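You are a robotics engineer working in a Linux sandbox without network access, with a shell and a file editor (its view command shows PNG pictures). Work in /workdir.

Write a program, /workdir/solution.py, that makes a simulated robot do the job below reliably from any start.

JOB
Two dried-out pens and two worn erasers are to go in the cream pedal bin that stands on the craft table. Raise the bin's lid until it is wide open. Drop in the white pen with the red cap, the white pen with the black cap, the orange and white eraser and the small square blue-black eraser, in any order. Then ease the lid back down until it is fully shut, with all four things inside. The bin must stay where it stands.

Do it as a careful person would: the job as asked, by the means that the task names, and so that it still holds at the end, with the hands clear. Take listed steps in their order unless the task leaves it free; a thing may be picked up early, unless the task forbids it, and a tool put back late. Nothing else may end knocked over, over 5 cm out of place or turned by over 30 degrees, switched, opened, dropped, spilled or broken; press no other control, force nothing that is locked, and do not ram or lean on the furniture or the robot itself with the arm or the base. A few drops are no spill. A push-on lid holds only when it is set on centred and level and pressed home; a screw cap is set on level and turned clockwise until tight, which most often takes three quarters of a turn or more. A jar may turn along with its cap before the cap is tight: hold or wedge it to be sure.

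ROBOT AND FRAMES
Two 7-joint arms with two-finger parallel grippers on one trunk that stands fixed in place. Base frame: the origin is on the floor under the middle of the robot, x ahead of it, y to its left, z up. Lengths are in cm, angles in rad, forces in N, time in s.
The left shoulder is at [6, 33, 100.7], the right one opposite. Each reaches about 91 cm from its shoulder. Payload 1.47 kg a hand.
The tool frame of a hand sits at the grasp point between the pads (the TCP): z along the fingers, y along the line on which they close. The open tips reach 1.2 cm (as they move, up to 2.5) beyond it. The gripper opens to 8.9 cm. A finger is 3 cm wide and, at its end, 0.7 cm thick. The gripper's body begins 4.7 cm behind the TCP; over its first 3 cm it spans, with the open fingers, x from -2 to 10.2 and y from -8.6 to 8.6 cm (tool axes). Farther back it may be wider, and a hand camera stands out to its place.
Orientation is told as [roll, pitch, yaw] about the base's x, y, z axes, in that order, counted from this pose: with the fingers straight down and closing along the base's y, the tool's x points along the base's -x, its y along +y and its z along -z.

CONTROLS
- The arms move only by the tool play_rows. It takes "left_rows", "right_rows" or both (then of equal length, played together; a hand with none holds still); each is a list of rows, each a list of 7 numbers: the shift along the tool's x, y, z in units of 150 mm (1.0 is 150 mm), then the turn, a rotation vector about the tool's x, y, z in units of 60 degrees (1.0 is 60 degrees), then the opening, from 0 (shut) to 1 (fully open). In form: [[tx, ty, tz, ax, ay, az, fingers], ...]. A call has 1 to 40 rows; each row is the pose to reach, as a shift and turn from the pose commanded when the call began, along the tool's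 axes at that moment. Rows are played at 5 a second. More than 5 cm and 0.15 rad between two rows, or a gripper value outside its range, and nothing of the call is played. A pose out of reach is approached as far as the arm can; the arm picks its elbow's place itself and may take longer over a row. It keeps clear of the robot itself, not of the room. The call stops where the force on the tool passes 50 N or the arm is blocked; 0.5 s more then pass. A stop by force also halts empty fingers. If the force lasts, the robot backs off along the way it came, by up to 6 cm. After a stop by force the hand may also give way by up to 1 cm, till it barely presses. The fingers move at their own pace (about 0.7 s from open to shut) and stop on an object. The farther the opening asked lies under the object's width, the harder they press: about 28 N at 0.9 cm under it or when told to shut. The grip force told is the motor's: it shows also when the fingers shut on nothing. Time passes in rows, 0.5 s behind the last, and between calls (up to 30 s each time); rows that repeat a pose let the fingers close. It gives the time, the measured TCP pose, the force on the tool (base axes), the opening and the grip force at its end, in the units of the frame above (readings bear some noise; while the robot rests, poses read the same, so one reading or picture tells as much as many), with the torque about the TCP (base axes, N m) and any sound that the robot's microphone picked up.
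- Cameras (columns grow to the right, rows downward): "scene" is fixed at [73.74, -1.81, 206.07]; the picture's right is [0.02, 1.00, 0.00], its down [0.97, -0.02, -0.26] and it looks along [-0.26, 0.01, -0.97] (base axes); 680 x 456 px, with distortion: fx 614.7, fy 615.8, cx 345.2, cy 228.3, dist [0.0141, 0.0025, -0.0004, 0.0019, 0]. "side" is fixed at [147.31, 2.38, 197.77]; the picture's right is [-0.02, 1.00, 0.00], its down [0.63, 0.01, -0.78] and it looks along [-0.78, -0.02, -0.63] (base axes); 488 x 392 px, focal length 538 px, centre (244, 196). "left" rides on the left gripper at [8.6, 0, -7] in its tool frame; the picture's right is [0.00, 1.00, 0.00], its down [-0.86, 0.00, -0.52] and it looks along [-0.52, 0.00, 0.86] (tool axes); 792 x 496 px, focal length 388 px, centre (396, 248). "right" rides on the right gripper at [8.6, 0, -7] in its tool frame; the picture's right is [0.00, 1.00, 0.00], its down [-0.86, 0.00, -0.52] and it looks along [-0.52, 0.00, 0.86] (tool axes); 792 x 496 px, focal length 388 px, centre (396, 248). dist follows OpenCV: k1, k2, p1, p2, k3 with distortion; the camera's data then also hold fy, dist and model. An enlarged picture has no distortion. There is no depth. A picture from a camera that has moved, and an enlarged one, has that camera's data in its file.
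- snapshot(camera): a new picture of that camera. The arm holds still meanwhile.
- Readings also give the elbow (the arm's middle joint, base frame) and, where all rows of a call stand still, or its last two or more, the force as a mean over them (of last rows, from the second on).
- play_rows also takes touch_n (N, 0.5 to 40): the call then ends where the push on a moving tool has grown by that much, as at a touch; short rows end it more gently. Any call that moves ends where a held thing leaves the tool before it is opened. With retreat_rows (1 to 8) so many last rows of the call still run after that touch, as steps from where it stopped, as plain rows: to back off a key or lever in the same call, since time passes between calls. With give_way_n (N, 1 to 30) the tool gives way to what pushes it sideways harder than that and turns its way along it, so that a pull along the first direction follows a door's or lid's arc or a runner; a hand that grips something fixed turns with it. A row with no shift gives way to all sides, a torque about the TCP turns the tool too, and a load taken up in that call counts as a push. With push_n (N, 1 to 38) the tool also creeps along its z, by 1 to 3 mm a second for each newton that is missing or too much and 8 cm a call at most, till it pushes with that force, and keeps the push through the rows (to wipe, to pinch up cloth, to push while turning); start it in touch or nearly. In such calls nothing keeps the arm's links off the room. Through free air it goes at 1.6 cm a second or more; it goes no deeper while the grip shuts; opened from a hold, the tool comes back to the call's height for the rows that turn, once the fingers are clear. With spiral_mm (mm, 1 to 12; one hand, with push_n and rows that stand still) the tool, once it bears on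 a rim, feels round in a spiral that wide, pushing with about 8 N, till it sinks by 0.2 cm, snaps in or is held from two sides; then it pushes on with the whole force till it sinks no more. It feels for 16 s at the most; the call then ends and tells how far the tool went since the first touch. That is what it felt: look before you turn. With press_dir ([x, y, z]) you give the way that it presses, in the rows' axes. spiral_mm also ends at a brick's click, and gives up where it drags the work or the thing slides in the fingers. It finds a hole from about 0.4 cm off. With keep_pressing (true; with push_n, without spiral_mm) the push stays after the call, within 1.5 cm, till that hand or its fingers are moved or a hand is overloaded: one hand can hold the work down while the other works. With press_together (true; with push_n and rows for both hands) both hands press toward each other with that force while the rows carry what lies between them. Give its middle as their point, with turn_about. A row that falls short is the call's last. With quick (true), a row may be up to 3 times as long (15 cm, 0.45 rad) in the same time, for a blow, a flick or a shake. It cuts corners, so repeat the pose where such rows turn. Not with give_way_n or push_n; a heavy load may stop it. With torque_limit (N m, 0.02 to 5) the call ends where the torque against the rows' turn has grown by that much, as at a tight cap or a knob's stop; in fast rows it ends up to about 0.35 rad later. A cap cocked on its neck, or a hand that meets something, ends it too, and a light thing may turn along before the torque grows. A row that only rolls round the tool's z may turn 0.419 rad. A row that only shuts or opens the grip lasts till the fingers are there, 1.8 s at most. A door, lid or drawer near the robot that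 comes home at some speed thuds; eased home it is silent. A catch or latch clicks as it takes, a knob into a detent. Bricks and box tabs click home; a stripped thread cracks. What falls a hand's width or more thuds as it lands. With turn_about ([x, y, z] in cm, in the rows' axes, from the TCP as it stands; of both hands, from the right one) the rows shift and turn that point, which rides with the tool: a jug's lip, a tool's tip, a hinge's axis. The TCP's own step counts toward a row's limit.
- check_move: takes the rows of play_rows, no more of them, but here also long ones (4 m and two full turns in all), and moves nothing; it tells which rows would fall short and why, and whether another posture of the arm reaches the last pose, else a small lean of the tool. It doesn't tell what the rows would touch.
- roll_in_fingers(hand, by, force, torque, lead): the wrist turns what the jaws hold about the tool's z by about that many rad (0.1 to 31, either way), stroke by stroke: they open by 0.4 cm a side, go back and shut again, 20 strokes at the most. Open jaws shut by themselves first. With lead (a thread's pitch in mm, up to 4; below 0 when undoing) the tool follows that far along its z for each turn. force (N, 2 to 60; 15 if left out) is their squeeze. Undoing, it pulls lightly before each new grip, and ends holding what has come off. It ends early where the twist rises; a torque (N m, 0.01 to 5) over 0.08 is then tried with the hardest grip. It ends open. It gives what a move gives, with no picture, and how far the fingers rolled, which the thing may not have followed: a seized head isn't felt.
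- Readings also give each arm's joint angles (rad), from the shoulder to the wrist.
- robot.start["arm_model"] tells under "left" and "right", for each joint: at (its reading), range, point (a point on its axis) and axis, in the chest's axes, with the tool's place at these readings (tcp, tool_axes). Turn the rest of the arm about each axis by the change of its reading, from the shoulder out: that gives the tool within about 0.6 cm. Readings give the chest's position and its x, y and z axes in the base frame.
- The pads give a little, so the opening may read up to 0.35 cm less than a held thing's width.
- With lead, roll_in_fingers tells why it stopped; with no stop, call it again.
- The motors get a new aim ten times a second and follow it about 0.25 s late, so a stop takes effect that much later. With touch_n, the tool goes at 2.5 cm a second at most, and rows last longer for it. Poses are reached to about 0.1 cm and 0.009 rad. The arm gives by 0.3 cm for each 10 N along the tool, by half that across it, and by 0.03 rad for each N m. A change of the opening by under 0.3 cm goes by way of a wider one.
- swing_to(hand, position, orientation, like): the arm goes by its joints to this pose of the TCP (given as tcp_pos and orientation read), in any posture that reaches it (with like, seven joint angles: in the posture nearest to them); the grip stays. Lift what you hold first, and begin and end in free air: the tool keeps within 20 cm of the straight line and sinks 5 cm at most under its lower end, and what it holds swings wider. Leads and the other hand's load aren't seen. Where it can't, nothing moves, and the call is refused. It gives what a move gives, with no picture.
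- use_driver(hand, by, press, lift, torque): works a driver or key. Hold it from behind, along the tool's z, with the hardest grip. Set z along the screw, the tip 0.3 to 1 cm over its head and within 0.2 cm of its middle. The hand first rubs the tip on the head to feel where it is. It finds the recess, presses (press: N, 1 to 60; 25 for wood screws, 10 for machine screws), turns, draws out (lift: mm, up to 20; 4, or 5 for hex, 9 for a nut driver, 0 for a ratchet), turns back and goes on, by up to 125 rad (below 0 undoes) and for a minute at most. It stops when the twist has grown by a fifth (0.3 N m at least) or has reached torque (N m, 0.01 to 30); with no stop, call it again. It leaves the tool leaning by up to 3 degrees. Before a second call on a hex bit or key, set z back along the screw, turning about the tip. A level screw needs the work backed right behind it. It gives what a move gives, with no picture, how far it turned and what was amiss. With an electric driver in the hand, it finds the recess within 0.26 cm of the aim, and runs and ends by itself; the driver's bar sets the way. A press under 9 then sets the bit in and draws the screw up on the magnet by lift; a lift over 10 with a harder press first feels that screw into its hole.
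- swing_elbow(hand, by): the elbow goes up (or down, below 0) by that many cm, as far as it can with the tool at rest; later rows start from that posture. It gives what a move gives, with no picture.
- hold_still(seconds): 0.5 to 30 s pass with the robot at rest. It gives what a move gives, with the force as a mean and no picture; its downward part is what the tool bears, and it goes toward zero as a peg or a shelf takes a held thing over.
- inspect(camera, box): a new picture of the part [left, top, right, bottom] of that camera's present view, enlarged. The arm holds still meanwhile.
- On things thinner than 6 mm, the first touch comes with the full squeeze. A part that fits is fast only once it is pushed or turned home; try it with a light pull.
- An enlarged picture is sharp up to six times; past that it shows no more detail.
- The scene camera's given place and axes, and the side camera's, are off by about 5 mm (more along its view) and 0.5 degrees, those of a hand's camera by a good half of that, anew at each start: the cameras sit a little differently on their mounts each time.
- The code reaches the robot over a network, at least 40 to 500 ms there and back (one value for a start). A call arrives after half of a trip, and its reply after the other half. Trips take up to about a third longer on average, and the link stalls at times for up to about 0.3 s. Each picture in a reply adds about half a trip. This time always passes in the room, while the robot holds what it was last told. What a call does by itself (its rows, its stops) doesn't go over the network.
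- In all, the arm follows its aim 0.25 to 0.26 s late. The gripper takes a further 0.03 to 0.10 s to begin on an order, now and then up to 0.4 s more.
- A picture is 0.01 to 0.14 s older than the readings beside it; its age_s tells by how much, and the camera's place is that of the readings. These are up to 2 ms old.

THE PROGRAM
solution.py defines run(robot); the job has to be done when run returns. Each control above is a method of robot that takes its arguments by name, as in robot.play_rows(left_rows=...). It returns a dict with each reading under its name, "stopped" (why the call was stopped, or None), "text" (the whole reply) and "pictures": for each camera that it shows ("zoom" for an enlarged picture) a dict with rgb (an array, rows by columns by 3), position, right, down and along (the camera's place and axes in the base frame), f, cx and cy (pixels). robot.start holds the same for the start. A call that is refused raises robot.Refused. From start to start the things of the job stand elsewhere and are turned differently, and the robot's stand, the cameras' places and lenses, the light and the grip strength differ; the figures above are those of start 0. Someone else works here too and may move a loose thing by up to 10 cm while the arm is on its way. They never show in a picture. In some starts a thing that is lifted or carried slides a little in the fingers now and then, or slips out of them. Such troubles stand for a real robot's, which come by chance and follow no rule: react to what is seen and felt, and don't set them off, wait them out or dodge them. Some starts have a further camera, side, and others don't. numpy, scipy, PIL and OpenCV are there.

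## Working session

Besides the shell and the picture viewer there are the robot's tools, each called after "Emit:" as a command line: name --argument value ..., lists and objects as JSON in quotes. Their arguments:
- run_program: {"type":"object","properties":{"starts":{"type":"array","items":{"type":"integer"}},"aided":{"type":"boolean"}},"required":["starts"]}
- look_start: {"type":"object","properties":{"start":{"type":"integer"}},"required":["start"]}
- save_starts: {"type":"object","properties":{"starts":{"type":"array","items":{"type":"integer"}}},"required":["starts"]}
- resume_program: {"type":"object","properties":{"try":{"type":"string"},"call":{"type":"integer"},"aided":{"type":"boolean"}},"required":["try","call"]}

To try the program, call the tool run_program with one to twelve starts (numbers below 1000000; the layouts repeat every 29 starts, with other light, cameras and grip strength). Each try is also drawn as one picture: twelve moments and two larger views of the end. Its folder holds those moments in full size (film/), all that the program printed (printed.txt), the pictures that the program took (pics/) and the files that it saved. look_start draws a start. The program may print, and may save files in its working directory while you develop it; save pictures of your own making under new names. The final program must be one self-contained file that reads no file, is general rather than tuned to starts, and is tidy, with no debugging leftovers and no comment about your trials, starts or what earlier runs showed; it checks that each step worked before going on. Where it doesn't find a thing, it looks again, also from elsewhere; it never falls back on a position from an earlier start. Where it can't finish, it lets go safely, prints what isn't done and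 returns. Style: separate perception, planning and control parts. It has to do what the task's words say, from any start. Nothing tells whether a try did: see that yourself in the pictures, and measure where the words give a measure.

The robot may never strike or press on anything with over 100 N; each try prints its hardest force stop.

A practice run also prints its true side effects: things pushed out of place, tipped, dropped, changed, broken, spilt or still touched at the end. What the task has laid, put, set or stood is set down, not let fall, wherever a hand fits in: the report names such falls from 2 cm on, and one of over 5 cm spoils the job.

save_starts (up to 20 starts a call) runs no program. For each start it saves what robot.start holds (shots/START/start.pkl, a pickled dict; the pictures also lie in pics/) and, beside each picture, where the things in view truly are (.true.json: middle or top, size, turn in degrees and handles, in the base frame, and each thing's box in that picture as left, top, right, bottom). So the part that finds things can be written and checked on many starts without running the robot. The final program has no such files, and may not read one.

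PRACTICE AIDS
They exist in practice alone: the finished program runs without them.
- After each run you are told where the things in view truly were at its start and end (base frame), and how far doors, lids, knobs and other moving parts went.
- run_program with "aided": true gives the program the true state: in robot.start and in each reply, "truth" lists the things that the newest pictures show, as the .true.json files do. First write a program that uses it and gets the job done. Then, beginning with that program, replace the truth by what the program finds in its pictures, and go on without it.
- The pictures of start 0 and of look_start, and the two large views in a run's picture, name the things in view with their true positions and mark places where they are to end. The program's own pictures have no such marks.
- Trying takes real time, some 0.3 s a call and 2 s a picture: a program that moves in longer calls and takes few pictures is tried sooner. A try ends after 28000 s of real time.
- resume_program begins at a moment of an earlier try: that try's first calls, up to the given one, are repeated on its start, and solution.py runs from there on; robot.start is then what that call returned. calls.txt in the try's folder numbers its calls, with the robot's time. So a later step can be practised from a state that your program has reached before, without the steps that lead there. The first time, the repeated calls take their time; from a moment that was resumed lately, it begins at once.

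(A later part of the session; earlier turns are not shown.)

```bash
cd /workdir && ls -la . src dev && cat mk.sh && cat src/a_head.py src/b1_view.py
```

```text
.:
total 96
drwxr-xr-x  9 agent agent  4096 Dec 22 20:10 .
drwxr-xr-x 22 root  root   4096 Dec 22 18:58 ..
drwxr-xr-x  2 agent agent  4096 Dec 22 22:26 dev
-rw-r--r--  1 agent agent   176 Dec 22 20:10 mk.sh
-rw-r--r--  1 agent agent   761 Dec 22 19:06 mont.py
drwxr-xr-x  2 agent agent  4096 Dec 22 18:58 pics
drwxr-xr-x 33 agent agent  4096 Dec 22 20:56 runs
drwxr-xr-x 42 agent agent  4096 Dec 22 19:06 shots
-rw-r--r--  1 agent agent 49064 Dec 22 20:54 solution.py
drwxr-xr-x  2 agent agent  4096 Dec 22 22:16 src
drwxr-xr-x  3 agent agent  4096 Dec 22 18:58 start0
-rw-r--r--  1 agent agent   640 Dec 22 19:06 tab.py
drwxr-xr-x  2 agent agent  4096 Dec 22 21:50 view

dev:
total 216
drwxr-xr-x 2 agent agent  4096 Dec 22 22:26 .
drwxr-xr-x 9 agent agent  4096 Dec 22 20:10 ..
-rw-r--r-- 1 agent agent   737 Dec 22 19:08 cam.py
-rw-r--r-- 1 agent agent  1210 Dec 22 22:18 data.py
-rw-r--r-- 1 agent agent   590 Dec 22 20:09 dump.py
-rw-r--r-- 1 agent agent   743 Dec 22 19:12 ik1.py
-rw-r--r-- 1 agent agent  8027 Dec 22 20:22 job_aided.py
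-rw-r--r-- 1 agent agent   660 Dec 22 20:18 job_sw.py
-rw-r--r-- 1 agent agent 36105 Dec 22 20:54 k1.py
-rw-r--r-- 1 agent agent  1339 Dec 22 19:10 kin0.py
-rw-r--r-- 1 agent agent  3622 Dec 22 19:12 l0.py
-rw-r--r-- 1 agent agent  2161 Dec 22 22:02 lib.py
-rw-r--r-- 1 agent agent  2283 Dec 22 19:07 lib0.py
-rw-r--r-- 1 agent agent  1107 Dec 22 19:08 m1.py
-rw-r--r-- 1 agent agent   904 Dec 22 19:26 m2.py
-rw-r--r-- 1 agent agent   640 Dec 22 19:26 ov.py
-rw-r--r-- 1 agent agent   697 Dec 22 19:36 ov2.py
-rw-r--r-- 1 agent agent  1712 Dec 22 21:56 ov3.py
-rw-r--r-- 1 agent agent 45300 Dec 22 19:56 sol_aided_v1.py
-rw-r--r-- 1 agent agent  1092 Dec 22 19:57 t2.py
-rw-r--r-- 1 agent agent   712 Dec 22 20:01 t3.py
-rw-r--r-- 1 agent agent   649 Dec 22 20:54 t4.py
-rw-r--r-- 1 agent agent   849 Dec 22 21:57 t_b1.py
-rw-r--r-- 1 agent agent  2005 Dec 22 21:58 t_b2.py
-rw-r--r-- 1 agent agent  1008 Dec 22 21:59 t_b3.py
-rw-r--r-- 1 agent agent   754 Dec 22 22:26 t_b4.py
-rw-r--r-- 1 agent agent   876 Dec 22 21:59 t_c1.py
-rw-r--r-- 1 agent agent  1460 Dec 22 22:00 t_c2.py
-rw-r--r-- 1 agent agent  1411 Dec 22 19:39 t_lid.py
-rw-r--r-- 1 agent agent  1065 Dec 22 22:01 t_t1.py
-rw-r--r-- 1 agent agent  1713 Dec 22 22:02 t_t2.py
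-rw-r--r-- 1 agent agent   903 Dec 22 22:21 t_t3.py
-rw-r--r-- 1 agent agent   901 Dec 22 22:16 t_t3s.py
-rw-r--r-- 1 agent agent  1074 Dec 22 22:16 t_t4.py

src:
total 88
drwxr-xr-x 2 agent agent  4096 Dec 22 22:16 .
drwxr-xr-x 9 agent agent  4096 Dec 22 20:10 ..
-rw-r--r-- 1 agent agent  4788 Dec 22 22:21 a_head.py
-rw-r--r-- 1 agent agent  5878 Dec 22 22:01 b1_view.py
-rw-r--r-- 1 agent agent  8106 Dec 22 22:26 b2_bin.py
-rw-r--r-- 1 agent agent  9774 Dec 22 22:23 b3_things.py
-rw-r--r-- 1 agent agent  7417 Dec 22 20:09 c_kin.py
-rw-r--r-- 1 agent agent 15031 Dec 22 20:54 d_plan.py
-rw-r--r-- 1 agent agent  9233 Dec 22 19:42 e_plan2.py
-rw-r--r-- 1 agent agent  4932 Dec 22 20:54 f_ctl.py
cat src/a_head.py src/c_kin.py src/d_plan.py src/e_plan2.py > dev/k1.py
cat src/a_head.py src/c_kin.py src/d_plan.py src/e_plan2.py src/f_ctl.py dev/job_aided.py > solution.py
"""Raise a pedal bin's lid, drop two pens and two erasers in, and ease the lid shut.

The file has four parts: what is known of the scene, perception, planning and control.
Lengths are in cm and angles in rad, in the robot's base frame unless said otherwise.
"""
from dataclasses import dataclass, replace
from itertools import product

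import cv2
import numpy as np
from scipy.optimize import least_squares
from scipy.spatial.transform import Rotation

# ======================================================================================
# The scene: geometry helpers, the hands, the bin and the things that go into it
# ======================================================================================

UP = np.array([0.0, 0.0, 1.0])
HANDS = ("left", "right")
FINGERS_DOWN = np.diag([-1.0, 1.0, -1.0])
FULL_OPENING = 8.87
FINGER_HALF_WIDTH = 1.5
FINGER_THICKNESS = 0.7
HAND_CAMERA_PLACE = np.array([8.6, 0.0, -7.0])
HAND_CAMERA_ALONG = np.array([-0.518, 0.0, 0.855])

TABLE_Z = 76.0
BIN_RADIUS = 12.5
RIM_Z = TABLE_Z + 34.9
LID_HEIGHT = 4.6
LID_OPEN = np.radians(94.0)
TAB_END = 14.7            # from the bin's axis
TAB_HALF_WIDTH = 4.0
TAB_THICKNESS = 0.6
TAB_RISE = 0.2            # of the tab's middle over the hinge
PEDAL_END = 17.5
PEDAL_HALF_WIDTH = 5.0
PEDAL_Z = TABLE_Z + 4.4


class Trouble(Exception):
    """A step could not be done."""


def unit(v):
    v = np.asarray(v, float)
    return v / np.linalg.norm(v, axis=-1, keepdims=True)


def turn(vector):
    """Rotation matrix (or a stack of them) of a rotation vector."""
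    return Rotation.from_rotvec(vector).as_matrix()


def turn_vector(matrix):
    return Rotation.from_matrix(matrix).as_rotvec()


def heading(angle):
    """Level unit vector(s) at this angle from the base's x."""
    angle = np.asarray(angle, float)
    return np.stack([np.cos(angle), np.sin(angle), np.zeros_like(angle)], -1)


def tool_axes(z, x):
    """Tool orientation with its z along `z` and its x as near to `x` as can be."""
    z = unit(z)
    x = unit(x - z * np.dot(x, z))
    return np.column_stack([x, np.cross(z, x), z])


def tip_reach(opening):
    """How far the finger tips stand beyond the TCP; they swing on 5.5 cm links."""
    return np.sqrt(5.5 ** 2 - (opening / 2 - 0.89) ** 2) - 3.0


@dataclass(frozen=True)
class Bin:
    """Where the bin stands, which way its tab points and how far its lid is raised."""
    x: float
    y: float
    yaw: float
    lid: float = 0.0

    @property
    def foot(self):
        return np.array([self.x, self.y, TABLE_Z])

    @property
    def axes(self):
        """Columns: toward the tab, along the hinge, up."""
        return turn(UP * self.yaw)

    @property
    def hinge(self):
        return np.array([self.x, self.y, RIM_Z]) - BIN_RADIUS * heading(self.yaw)

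    def lid_axes(self, angle=None):
        """Columns: from the hinge to the tab, along the hinge, out of the lid's top."""
        angle = self.lid if angle is None else angle
        return self.axes @ turn([0.0, -angle, 0.0])


@dataclass(frozen=True)
class Kind:
    """A thing of the job: its size, and its coloured stretches along its length."""
    name: str
    length: float
    width: float
    height: float
    parts: tuple          # (colour, from, to), measured from the middle

    @property
    def is_pen(self):
        return self.length > FULL_OPENING

    @property
    def is_block(self):
        return len(self.parts) == 1

    @property
    def symmetry(self):
        """The least turn after which it looks the same."""
        return 2 * np.pi if not self.is_block else np.pi / 2 if self.length == self.width else np.pi

    def on_edge(self):
        return replace(self, width=self.height, height=self.width)


KINDS = (
    Kind("pen with the red cap", 13.6, 1.15, 1.15, (("white", -6.8, 3.4), ("red", 3.4, 6.8))),
    Kind("pen with the black cap", 13.6, 1.15, 1.15, (("white", -6.8, 3.4), ("black", 3.4, 6.8))),
    Kind("orange and white eraser", 6.2, 2.2, 1.2, (("orange", -3.1, 0.8), ("white", 0.8, 3.1))),
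    Kind("blue-black eraser", 2.8, 2.8, 1.2, (("black", -1.4, 1.4),)),
)


@dataclass(frozen=True)
class Thing:
    """A thing as it was seen lying on the table."""
    kind: Kind
    x: float
    y: float
    yaw: float
    score: float = 1.0

    @property
    def middle(self):
        return np.array([self.x, self.y, TABLE_Z + self.kind.height / 2])

    def spheres(self):
        """Rows of x, y, z, radius that enclose it."""
        kind = self.kind
        count = int(np.ceil(kind.length / 2.3))
        along = (np.arange(count) + 0.5) / count * kind.length - kind.length / 2
        centres = self.middle + along[:, None] * heading(self.yaw)
        return np.column_stack([centres, np.full(count, np.hypot(kind.width, kind.length / count) / 2)])


# ======================================================================================
# Perception: pictures, and finding the bin and the things in them
# ======================================================================================

class View:
    """One picture and its camera. `robot` holds rows of x, y, z, radius that may block the sight."""

    def __init__(self, picture, robot):
        self.position = np.array(picture["position"], float)
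        self.axes = np.column_stack([picture["right"], picture["down"], picture["along"]])
        self.focal = np.array([picture["f"], picture.get("fy", picture["f"])])
        self.centre = np.array([picture["cx"], picture["cy"]]) - 0.5
        self.distortion = picture.get("dist", np.zeros(5))
        self.colour = np.log(picture["rgb"].astype(np.float32) + 4.0)
        self.open = self._past(robot)

    def _past(self, spheres):
        """One where a pixel's line of sight passes all the spheres, else zero."""
        height, width = self.colour.shape[:2]
        pixels = np.stack(np.meshgrid(np.arange(1.5, width, 4), np.arange(1.5, height, 4)), -1)
        sights = unit(np.dstack([(pixels - self.centre) / self.focal, np.ones(pixels.shape[:2])]))
        centres = (spheres[:, :3] - self.position) @ self.axes
        tangents = (centres ** 2).sum(1) - (spheres[:, 3] + 0.4) ** 2
        blocked = (sights @ centres[tangents > 0].T > np.sqrt(tangents[tangents > 0])).any(-1)
        return cv2.resize((~blocked).astype(np.float32), (width, height))

    def project(self, points):
        """Pixels (column, row) of the points; far outside for points that the camera doesn't face."""
        local = (points - self.position) @ self.axes
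        x, y = (local[..., i] / np.maximum(local[..., 2], 1e-3) for i in (0, 1))
        k1, k2, p1, p2, k3 = self.distortion
        square = x * x + y * y
        swell = 1 + square * (k1 + square * (k2 + square * k3))
        lens = np.stack([x * swell + 2 * p1 * x * y + p2 * (square + 2 * x * x),
                         y * swell + 2 * p2 * x * y + p1 * (square + 2 * y * y)], -1)
        return np.where((square < 4.0)[..., None], lens * self.focal + self.centre, -1e3)

    def scale(self, point):
        """Pixels to the cm at this point."""
        return self.focal[0] / np.linalg.norm(point - self.position)

    def open_past(self, bodies):
        """Like `open`, but also zero on these convex bodies, each given by its corners."""
        mask = self.open.copy()
        for corners in bodies:
            local = (corners - self.position) @ self.axes
            if (local[:, 2] > 0).any():
                pixels = local[:, :2] / np.maximum(local[:, 2:], 0.5) * self.focal + self.centre
                cv2.fillConvexPoly(mask, cv2.convexHull(pixels.round().astype(np.int32)), 0.0)
        return mask

    def slopes(self, blur):
        """The colours' change to the right and downward over about `blur` pixels."""
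        smooth = cv2.GaussianBlur(self.colour, (0, 0), blur)
        gain = 2.5 * np.hypot(blur, 0.8) / 8
        return [cv2.Sobel(smooth, -1, dx, 1 - dx, scale=gain) for dx in (1, 0)]


def read(image, pixels):
    """The image's values at these pixels; zero outside it."""
    flat = pixels.reshape(-1, 2).astype(np.float32)
    padded = np.resize(flat, (len(flat) // 1000 + 1, 1000, 2))
    values = cv2.remap(image, padded, None, cv2.INTER_LINEAR).reshape(-1, *image.shape[2:])
    return values[:len(flat)].reshape(pixels.shape[:-1] + image.shape[2:])


def grid(xs, ys, z):
    """Points (len(xs), len(ys), 3) on a level plane."""
    return np.stack(np.meshgrid(xs, ys, [z], indexing="ij"), -1)[:, :, 0]


def edge_fit(view, slopes, points, along, outward=None):
    """How well the picture has edges at these points that run `along`: -1 to 1, and 0 where unseen.

    With `outward`, the picture also has to turn lighter that way."""
    pixels = view.project(points)
    run = unit(view.project(points + 0.1 * along) - pixels + 1e-9)
    across = run[..., ::-1] * [1, -1]
    right, down = (read(slope, pixels) for slope in slopes)
    over, beside = (right * way[..., :1] + down * way[..., 1:] for way in (across, run))
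    if outward is None:
        over, beside = (over ** 2).mean(-1), (beside ** 2).mean(-1)
        size = np.sqrt(over + beside) + 1e-6
        return (over - beside) / size / (size + 0.25)
    side = np.sign(((view.project(points + 0.1 * outward) - pixels) * across).sum(-1))
    over, beside = side * over.mean(-1), beside.mean(-1)
    size = np.hypot(over, beside) + 1e-6
    return over * np.abs(over) / size / (size + 0.5)


# An open finger's outline as the hand's camera sees it: from, to and outward, in the tool's axes.
FINGER_OUTLINE = np.array([((1.42, 5.28, 1.05), (1.42, 5.28, 0.0), (0, 1, 0)),
                           ((1.42, 5.38, -0.4), (1.42, 5.38, -1.6), (0, 1, 0)),
                           ((1.42, 4.8, 1.1), (1.42, 5.2, 1.1), (0, 0, 1)),
                           ((1.1, 4.52, 1.1), (-1.1, 4.52, 1.1), (0, 0, 1)),
                           ((-1.53, 4.52, 0.7), (-1.53, 4.52, -0.5), (-1, 0, 0))])


def camera_error(view, position, axes):
    """How far a hand's camera sits from its given place, in the tool's axes, as its open fingers show."""
    begin, end, outward = np.repeat(np.vstack([FINGER_OUTLINE, FINGER_OUTLINE * [1, -1, 1]]), 6, 0).transpose(1, 0, 2)
    points = begin + np.resize(np.linspace(0, 1, 6), (len(begin), 1)) * (end - begin)
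    error = np.zeros(3)
    for step, count, blur in ((0.1, 9, 2.5), (0.025, 5, 1.0)):
        errors = error + step * np.array(list(product(range(-count, count + 1), repeat=3)))
        fit = edge_fit(view, view.slopes(blur), position + (points - errors[:, None]) @ axes.T,
                       unit(end - begin) @ axes.T, outward @ axes.T).mean(1)
        error = errors[fit.argmax()]
    return error, fit.max()
```

```bash
cd /workdir && cat src/b2_bin.py src/b3_things.py
```

```text
# ---- The bin ---------------------------------------------------------------------------
# It is found by its edges: the lid's outline, the dark bands at its rim and foot, and the dark
# tab, pedal and hinge plate, which tell how it is turned.

ROUND = heading(np.linspace(0, 2 * np.pi, 48, endpoint=False))
# Radius and height over the hinge.
LID_PROFILE = np.array([(12.5, -0.3), (12.5, 0.7), (11.0, 2.2), (6.0, 3.7), (0.0, 4.2)])
# Radius, height, and whether the light side is above or below.
BAND_EDGES = ((12.35, TABLE_Z, -1), (12.3, TABLE_Z + 3.0, 1), (12.4, RIM_Z - 1.4, -1), (12.45, RIM_Z - 0.4, 1))
# Root, tip and half width, from the hinge.
TAB_PLATE = ((24.5, 0.0, 0.25), (27.05, 0.0, 0.25), 3.75)
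PEDAL_PLATE = ((25.0, 0.0, PEDAL_Z - RIM_Z), (30.2, 0.0, PEDAL_Z - RIM_Z), PEDAL_HALF_WIDTH)
HINGE_PLATE = ((0.0, 0.0, 1.2), (-0.2, 0.0, -3.3), 3.3)
YAWS = np.radians(np.arange(0.0, 360.0, 0.5))


def seen_edge_fit(view, slopes, points, along, outward=None):
    return edge_fit(view, slopes, points, along, outward) * read(view.open, view.project(points))


def round_edges_fit(view, slopes, places, shut):
    """For each place (N, 3) of the bin's axis: how well its round edges fit the picture."""
    edges = []
    for radius, height, light_side in BAND_EDGES if shut else BAND_EDGES[:3]:
        points = places[:, None] + radius * ROUND + height * UP
        edges.append((points, (unit(view.position - points) * ROUND).sum(-1) > 0.15, light_side * UP))
    for before, (radius, height), after in zip(LID_PROFILE, LID_PROFILE[1:], LID_PROFILE[2:]) if shut else ():
        points = places[:, None] + radius * ROUND + (RIM_Z + height) * UP
        facing = [((view.position - points) * (rise * ROUND - spread * UP)).sum(-1) > 0
                  for spread, rise in ((radius, height) - before, after - (radius, height))]
        edges.append((points, facing[0] != facing[1], None))
    if not shut:
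        mouth = places[:, None] + 12.4 * ROUND + (RIM_Z - 0.4) * UP
        edges.append((mouth, (unit(view.position - mouth) * ROUND).sum(-1) < 0.15, None))
    total = np.zeros(len(places))
    for points, shown, outward in edges:
        place, azimuth = np.nonzero(shown)
        if len(place):
            fit = seen_edge_fit(view, slopes, points[shown], np.cross(UP, ROUND)[azimuth], outward)
            total += np.bincount(place, fit, len(places))
    return total / len(ROUND)


def behind_bin(view, bin_, points):
    """Whether the bin's body hides the points."""
    start, way = (points - bin_.foot)[..., :2], (view.position - points)[..., :2]
    last = np.clip((RIM_Z + 1.0 - points[..., 2]) / np.maximum(view.position[2] - points[..., 2], 1e-3), 0, 1)
    share = np.clip(-(start * way).sum(-1) / (way ** 2).sum(-1), 0, last)
    return np.linalg.norm(start + share[..., None] * way, axis=-1) < BIN_RADIUS - 0.1


def hinged_frames(bin_, yaws, lids):
    """Origins (N, 1, 3) and axes as rows (N, 3, 3) of frames on the hinge, for these yaws and lid angles."""
    yaws, lids = (np.atleast_1d(angles) for angles in np.broadcast_arrays(yaws, lids))
    origins = np.array([bin_.x, bin_.y, RIM_Z]) - BIN_RADIUS * heading(yaws)
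    return origins[:, None], (turn(np.outer(yaws, UP)) @ turn(np.outer(lids, [0, -1, 0]))).transpose(0, 2, 1)


def plate_fit(view, slopes, bin_, plate, frames):
    """For each frame: how well the sides and the end of a dark plate fit the picture."""
    (root, tip, half_width), (origins, axes) = (np.array(part) for part in plate), frames
    reach, across = unit(tip - root), np.array([0.0, 1.0, 0.0])
    outline = [(root + share * (tip - root) + side * half_width * across, reach, side * across)
               for side, share in product((-1, 1), np.linspace(0.1, 0.8, 5))]
    outline += [(tip + share * half_width * across, across, reach) for share in np.linspace(-0.8, 0.8, 6)]
    points, along, outward = (np.array(part) @ axes for part in zip(*outline))
    points, face = points + origins, (np.cross(reach, across) @ axes)[:, None]
    shown = ~behind_bin(view, bin_, points) & (np.abs((unit(view.position - points) * face).sum(-1)) > 0.15)
    return (seen_edge_fit(view, slopes, points, along, outward) * shown).mean(1)


def lid_fit(view, slopes, bin_, frames):
    """For each frame of the lid: how well its edge and its tab fit the picture."""
    origins, axes = frames
    fits = [seen_edge_fit(view, slopes, origins + (BIN_RADIUS * ROUND + [BIN_RADIUS, 0, height]) @ axes,
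                          np.cross(UP, ROUND) @ axes) for height in LID_PROFILE[:2, 1]]
    return np.maximum(*fits).mean(1) + plate_fit(view, slopes, bin_, TAB_PLATE, frames)


def yaw_fit(view, bin_):
    """For each of YAWS: how well the parts that tell the bin's turn fit the picture."""
    slopes, level = view.slopes(1.2), hinged_frames(bin_, YAWS, 0.0)
    if bin_.lid:
        return lid_fit(view, slopes, bin_, hinged_frames(bin_, YAWS, bin_.lid))
    return sum(plate_fit(view, slopes, bin_, plate, level) for plate in (TAB_PLATE, PEDAL_PLATE, HINGE_PLATE))


def spot_bin(views, lid):
    """Where the bin roughly stands, by a search of the whole table; None if nothing like it shows."""
    places = grid(np.arange(30.0, 95.0), np.arange(-55.0, 56.0), 0.0).reshape(-1, 3)
    middle = np.array([55.0, 0.0, RIM_Z - 15.0])
    fit = sum(round_edges_fit(view, view.slopes(0.45 * view.scale(middle)), places, not lid) for view in views)
    best = places[fit.argmax()]
    rival = fit[np.linalg.norm(places - best, axis=1) > 5.0].max()
    return Bin(best[0], best[1], 0.0, lid) if fit.max() > 1.3 * rival else None


def bin_as_seen(view, bin_):
    """The bin at the place where this picture has it, and how well that fits."""
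    place = np.array([bin_.x, bin_.y, 0.0])
    for step, count in ((0.25, 8), (0.06, 5)):
        steps = step * np.arange(-count, count + 1)
        places = place + grid(steps, steps, 0.0).reshape(-1, 3)
        slopes = view.slopes(max(0.8, 0.7 * step * view.scale(bin_.hinge)))
        fit = round_edges_fit(view, slopes, places, not bin_.lid)
        place = places[fit.argmax()]
    return replace(bin_, x=place[0], y=place[1]), fit.max()


def measure_bin(views, bin_):
    """The bin by all these pictures, the near ones counting most; and by how much its turn beats any other."""
    places, weights, fit = [], [], np.zeros(len(YAWS))
    for view in views:
        seen, quality = bin_as_seen(view, bin_)
        places.append((seen.x, seen.y))
        weights.append(1e-6 + ramp(quality, 0.1, 0.3) / np.linalg.norm(view.position - bin_.foot - 30 * UP) ** 2)
        fit += yaw_fit(view, seen)
    best = YAWS[fit.argmax()]
    offsets = np.angle(np.exp(1j * (YAWS - best)))
    peak = np.maximum(0, fit - 0.8 * fit.max()) * (np.abs(offsets) < 0.15) + 1e-12
    lead = fit.max() - fit[np.abs(offsets) > 0.4].max()
    return Bin(*np.average(places, 0, weights), best + np.average(offsets, weights=peak), bin_.lid), lead


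def lid_angle(views, bin_):
    """How far the lid is raised."""
    angles, fit = np.radians(np.arange(0.0, 106.0)), 0.0
    for view in views:
        fits = []
        for lid in (0.0, LID_OPEN):
            seen = bin_as_seen(view, replace(bin_, lid=lid))[0]
            fits.append(lid_fit(view, view.slopes(1.2), seen, hinged_frames(seen, seen.yaw, angles)))
        fit = fit + np.max(fits, 0)
    return angles, fit


def bin_bodies(bin_):
    """The bin as convex bodies, each given by its corners."""
    wall = bin_.foot + np.vstack([(BIN_RADIUS + 0.3) * ROUND + height * UP for height in (0, RIM_Z - TABLE_Z)])
    pedal = np.array(list(product((BIN_RADIUS - 1, PEDAL_END + 0.4), (-PEDAL_HALF_WIDTH - 0.2, PEDAL_HALF_WIDTH + 0.2),
                                  (1.0, PEDAL_Z - TABLE_Z + 0.2))))
    lid = np.vstack([(radius + 0.4) * ROUND + height * UP for radius, height in LID_PROFILE])
    tab = np.array(list(product((BIN_RADIUS - 1, TAB_END + 0.3), (-TAB_HALF_WIDTH, TAB_HALF_WIDTH), (-0.3, 0.7))))
    on_lid = [bin_.hinge + (part + [BIN_RADIUS, 0, 0]) @ bin_.lid_axes().T for part in (lid, tab)]
    return [wall, bin_.foot + pedal @ bin_.axes.T, *on_lid]


# ---- The things on the table -----------------------------------------------------------
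# A picture is laid flat on the table and each colour is told against the table's own colour
# nearby, which takes out light and colour cast. A thing shows by its coloured stretches, its
# outline and the bare table round it. The erasers are glossy, so their tops may glint.

COLOUR_AXES = np.array([[1 / 3, 1 / 3, 1 / 3], [2.0, -2.0, 0.0], [0.0, -2.5, 2.5]]).T   # light, red, blue
TINTS = {"white": [(0.5, -0.2, 0.65)],
         "black": [(-0.8, -0.15, 0.75)],
         "red": [(-0.3, 1.8, 0.8)],
         "orange": [(0.0, 0.9, -0.7), (0.2, 0.55, 0.05)]}
TABLE_AREA = (np.array([20.0, -75.0]), np.array([100.0, 75.0]))
CELL = 0.2
MAP_HEIGHT = 0.6          # of the map's plane over the table


def ramp(values, zero, one):
    return np.clip((values - zero) / (one - zero), 0, 1).astype(np.float32)


def usual_colour(colour, seen):
    """The median colour round each cell, over about a hand's length."""
    shrunk, share = (cv2.resize(image, None, fx=0.25, fy=0.25, interpolation=cv2.INTER_AREA)
                     for image in (colour, seen))
    shrunk = np.where(share[..., None] > 0.99, shrunk, np.nan)
    windows = np.lib.stride_tricks.sliding_window_view(
        np.pad(shrunk, ((7, 7), (7, 7), (0, 0)), constant_values=np.nan), (15, 15), (0, 1))
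    ordered = np.sort(windows.reshape(*shrunk.shape, -1))
    middle = np.isfinite(ordered).sum(-1, keepdims=True) // 2
    median = np.nan_to_num(np.take_along_axis(ordered, middle, -1)[..., 0])
    return cv2.resize(median, colour.shape[1::-1])


def tint_map(change, tint):
    """How much each cell's colour differs from the table's in this way, from 0 to 1."""
    along = change @ unit(tint)
    return ramp(along / np.linalg.norm(tint), 0.2, 0.6) * ramp(along / (np.linalg.norm(change, axis=-1) + 1e-6), 0.55, 0.8)


def edge_map(colour):
    """Each cell's edge as a vector: up to one long, and at twice the angle of the edge's normal."""
    smooth = cv2.GaussianBlur(colour, (0, 0), 0.6) * np.float32([1.0, 0.6, 0.6])
    by_x, by_y = (cv2.Sobel(smooth, -1, 1 - row, row, scale=0.3) for row in (1, 0))
    size = np.sqrt((by_x ** 2 + by_y ** 2).sum(-1)) + 1e-6
    doubled = np.dstack([(by_x ** 2 - by_y ** 2).sum(-1), (2 * by_x * by_y).sum(-1)])
    return doubled * (ramp(size, 0.04, 0.17) / size ** 2)[..., None]


class TableMap:
    """A part of the table as one view shows it, from straight above."""

    def __init__(self, view, bin_, area=TABLE_AREA):
        self.camera, self.corner = view.position, area[0]
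        points = grid(*(np.arange(low, high, CELL) for low, high in zip(*area)), TABLE_Z + MAP_HEIGHT)
        pixels, self.places = view.project(points), points[..., :2]
        self.seen = (read(view.open_past(bin_bodies(bin_)), pixels) > 0.99).astype(np.float32)
        colour = (read(cv2.GaussianBlur(view.colour, (0, 0), 0.6), pixels) @ COLOUR_AXES).astype(np.float32)
        change = colour - usual_colour(colour, self.seen)
        self.light = cv2.GaussianBlur(change[..., 0], (0, 0), 0.6)
        self.bare = ramp(np.linalg.norm(change * [0.4, 1, 1], axis=-1), 0.5, 0.25)
        self.tints = {name: np.max([tint_map(change, tint) for tint in tints], 0) for name, tints in TINTS.items()}
        self.edges = edge_map(colour) * cv2.erode(self.seen, np.ones((3, 3)))[..., None]

    def _cells(self, poses, along, across):
        """Where the grid of points `along` by `across` a thing lies, for each pose (x, y, yaw)."""
        along, across = (np.ravel(part) for part in np.meshgrid(along, across, indexing="ij"))
        x, y, yaw = poses.T[..., None]
        return np.stack([y - self.corner[1] + np.sin(yaw) * along + np.cos(yaw) * across,
                         x - self.corner[0] + np.cos(yaw) * along - np.sin(yaw) * across], -1) / CELL

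    def _raised(self, poses, height):
        """The poses at which the map shows what lies at this height over them."""
        lean = (poses[:, :2] - self.camera[:2]) / (self.camera[2] - TABLE_Z - height)
        return poses + np.pad(lean * (height - MAP_HEIGHT), ((0, 0), (0, 1)))

    def _side(self, kind, poses, quarter):
        """Poses in the middle of one side of the thing's outline, facing out; and half that side's length."""
        reach, half = np.roll([kind.length / 2, kind.width / 2], quarter)
        poses = poses + [0, 0, quarter * np.pi / 2]
        foot, top, out = self._raised(poses, 0.0), self._raised(poses, kind.height), heading(poses[:, 2])
        return np.where(((top - foot) * out).sum(1, keepdims=True) > 0, top, foot) + reach * out, half

    def _mean(self, image, cells, unseen):
        seen = read(self.seen, cells)
        return (seen * read(image, cells) + (1 - seen) * unseen).mean(1)

    def _colour_score(self, kind, poses):
        poses, scores = self._raised(poses, kind.height / 2), []
        for colour, begin, end in kind.parts:
            cells = self._cells(poses, np.linspace(begin + 0.3, end - 0.3, 8), np.linspace(-1, 1, 3) * (kind.width / 2 - 0.3))
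            scores.append(self._mean(self.tints[colour], cells, 0.45) * ramp(read(self.seen, cells).mean(1), 0.1, 0.4))
        return np.prod(scores, 0) ** (2 / len(scores))

    def _surround_score(self, kind, poses):
        """One for bare table all round; less beside other things, least where a colour runs on."""
        apart = {colour: (1 - self.tints[colour]) * (0.55 + 0.45 * self.bare) for colour, *_ in kind.parts}
        scores = []
        for quarter in range(4):
            side, half = self._side(kind, poses, quarter)
            if quarter % 2:
                strips = [(colour, (quarter - 2) * np.linspace(begin + 0.3, end - 0.3, 6)) for colour, begin, end in kind.parts]
            else:
                strips = [(kind.parts[0 if quarter else -1][0], np.linspace(-1, 1, 3) * (half - 0.3))]
            scores += [self._mean(apart[colour], self._cells(side, (0.65, 1.05), strip), 0.75) for colour, strip in strips]
        return np.sqrt(np.min(scores, 0)) * np.mean(scores, 0) ** 2

    def _outline_score(self, kind, poses):
        """Whether all four sides of a block show as edges."""
        scores = []
        for quarter in range(4):
            side, half = self._side(kind, poses, quarter)
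            cells = self._cells(side, (-0.2, 0.0, 0.2), np.linspace(-0.7, 0.7, 4) * half)
            fit = (read(self.edges, cells) * heading(2 * side[:, 2:])[..., :2]).sum(-1) + 0.4 * (1 - read(self.seen, cells))
            scores.append(fit.reshape(-1, 3, 4).mean(2).max(1).clip(0, 1))
        return np.sqrt(np.min(scores, 0)) * np.mean(scores, 0)

    def _glint_score(self, kind, poses):
        """Whether a block's top is plain, as it is where it mirrors a light."""
        spans = (np.linspace(-1, 1, 5) * (size / 2 - 0.55) for size in (kind.length, kind.width))
        cells = self._cells(self._raised(poses, kind.height), *spans)
        light = read(self.light, cells)
        rough = (light + light[:, ::-1]).std(1) / 2     # an even slope across the top cancels
        return ramp(rough, 0.11, 0.05) * read(self.seen, cells).min(1)

    def _scores(self, kind, poses):
        """For each pose (x, y, yaw): how much it looks as if the thing lay so, from 0 to 1."""
        score = self._colour_score(kind, poses)
        if kind.is_block:
            score = np.maximum(np.sqrt(score), 0.8 * self._glint_score(kind, poses)) * self._outline_score(kind, poses)
        return score * self._surround_score(kind, poses)

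    def _first_guesses(self, kind):
        """Poses in which the thing's most telling part lies on a small patch like it."""
        colour, begin, end = next(part for part in kind.parts if part[0] != "white")
        if kind.is_block:
            likely = cv2.blur(np.linalg.norm(self.edges, axis=-1), (21, 21)) > 0.25
            likely &= cv2.blur(self.bare, (31, 31)) > 0.45
        else:
            likely = cv2.blur(self.tints[colour] * self.seen, (5, 5)) > 0.45
            likely &= (cv2.blur(self.bare, (31, 31)) > 0.3) & (cv2.blur(self.tints[colour], (25, 25)) < 0.7)
        places = self.places[::2, ::2][likely[::2, ::2]]
        yaws = np.arange(0, kind.symmetry, np.radians(5 if kind.is_pen else 15))
        middles = places[:, None] - (begin + end) / 2 * heading(yaws)[:, :2]
        poses = np.column_stack([middles.reshape(-1, 2), np.tile(yaws, len(places))])
        return poses[read(self.tints["white"], self._cells(poses, 0, 0))[:, 0] > 0.2] if kind.is_pen else poses

    def _settle(self, kind, pose):
        """The middle of the best poses near this one."""
        steps = np.array(list(product(range(-3, 4), repeat=3))) * [0.15, 0.15, 0.35 / kind.length]
        for _ in range(4):
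            scores = self._scores(kind, pose + steps)
            weights = np.maximum(scores - 0.8 * scores.max(), 1e-9)
            pose = pose + weights @ steps / weights.sum()
        return Thing(kind, *pose, scores.max())

    def find(self, kind):
        """Where the thing may lie, the likeliest place first."""
        poses, found = self._first_guesses(kind), []
        scores = self._scores(kind, poses) if len(poses) else np.zeros(1)
        while len(found) < 3 and scores.max() > 0.08:
            best = poses[scores.argmax()]
            found.append(self._settle(kind, best))
            scores[np.linalg.norm(poses[:, :2] - best[:2], axis=1) < 3.0] = 0
        return sorted(found, key=lambda thing: -thing.score)

    def shows(self, thing):
        """The share of the thing's place that is in sight."""
        spans = (np.linspace(-0.5, 0.5, 5) * (size + 1.0) for size in (thing.kind.length, thing.kind.width))
        return float(read(self.seen, self._cells(np.array([[thing.x, thing.y, thing.yaw]]), *spans)).mean())
```

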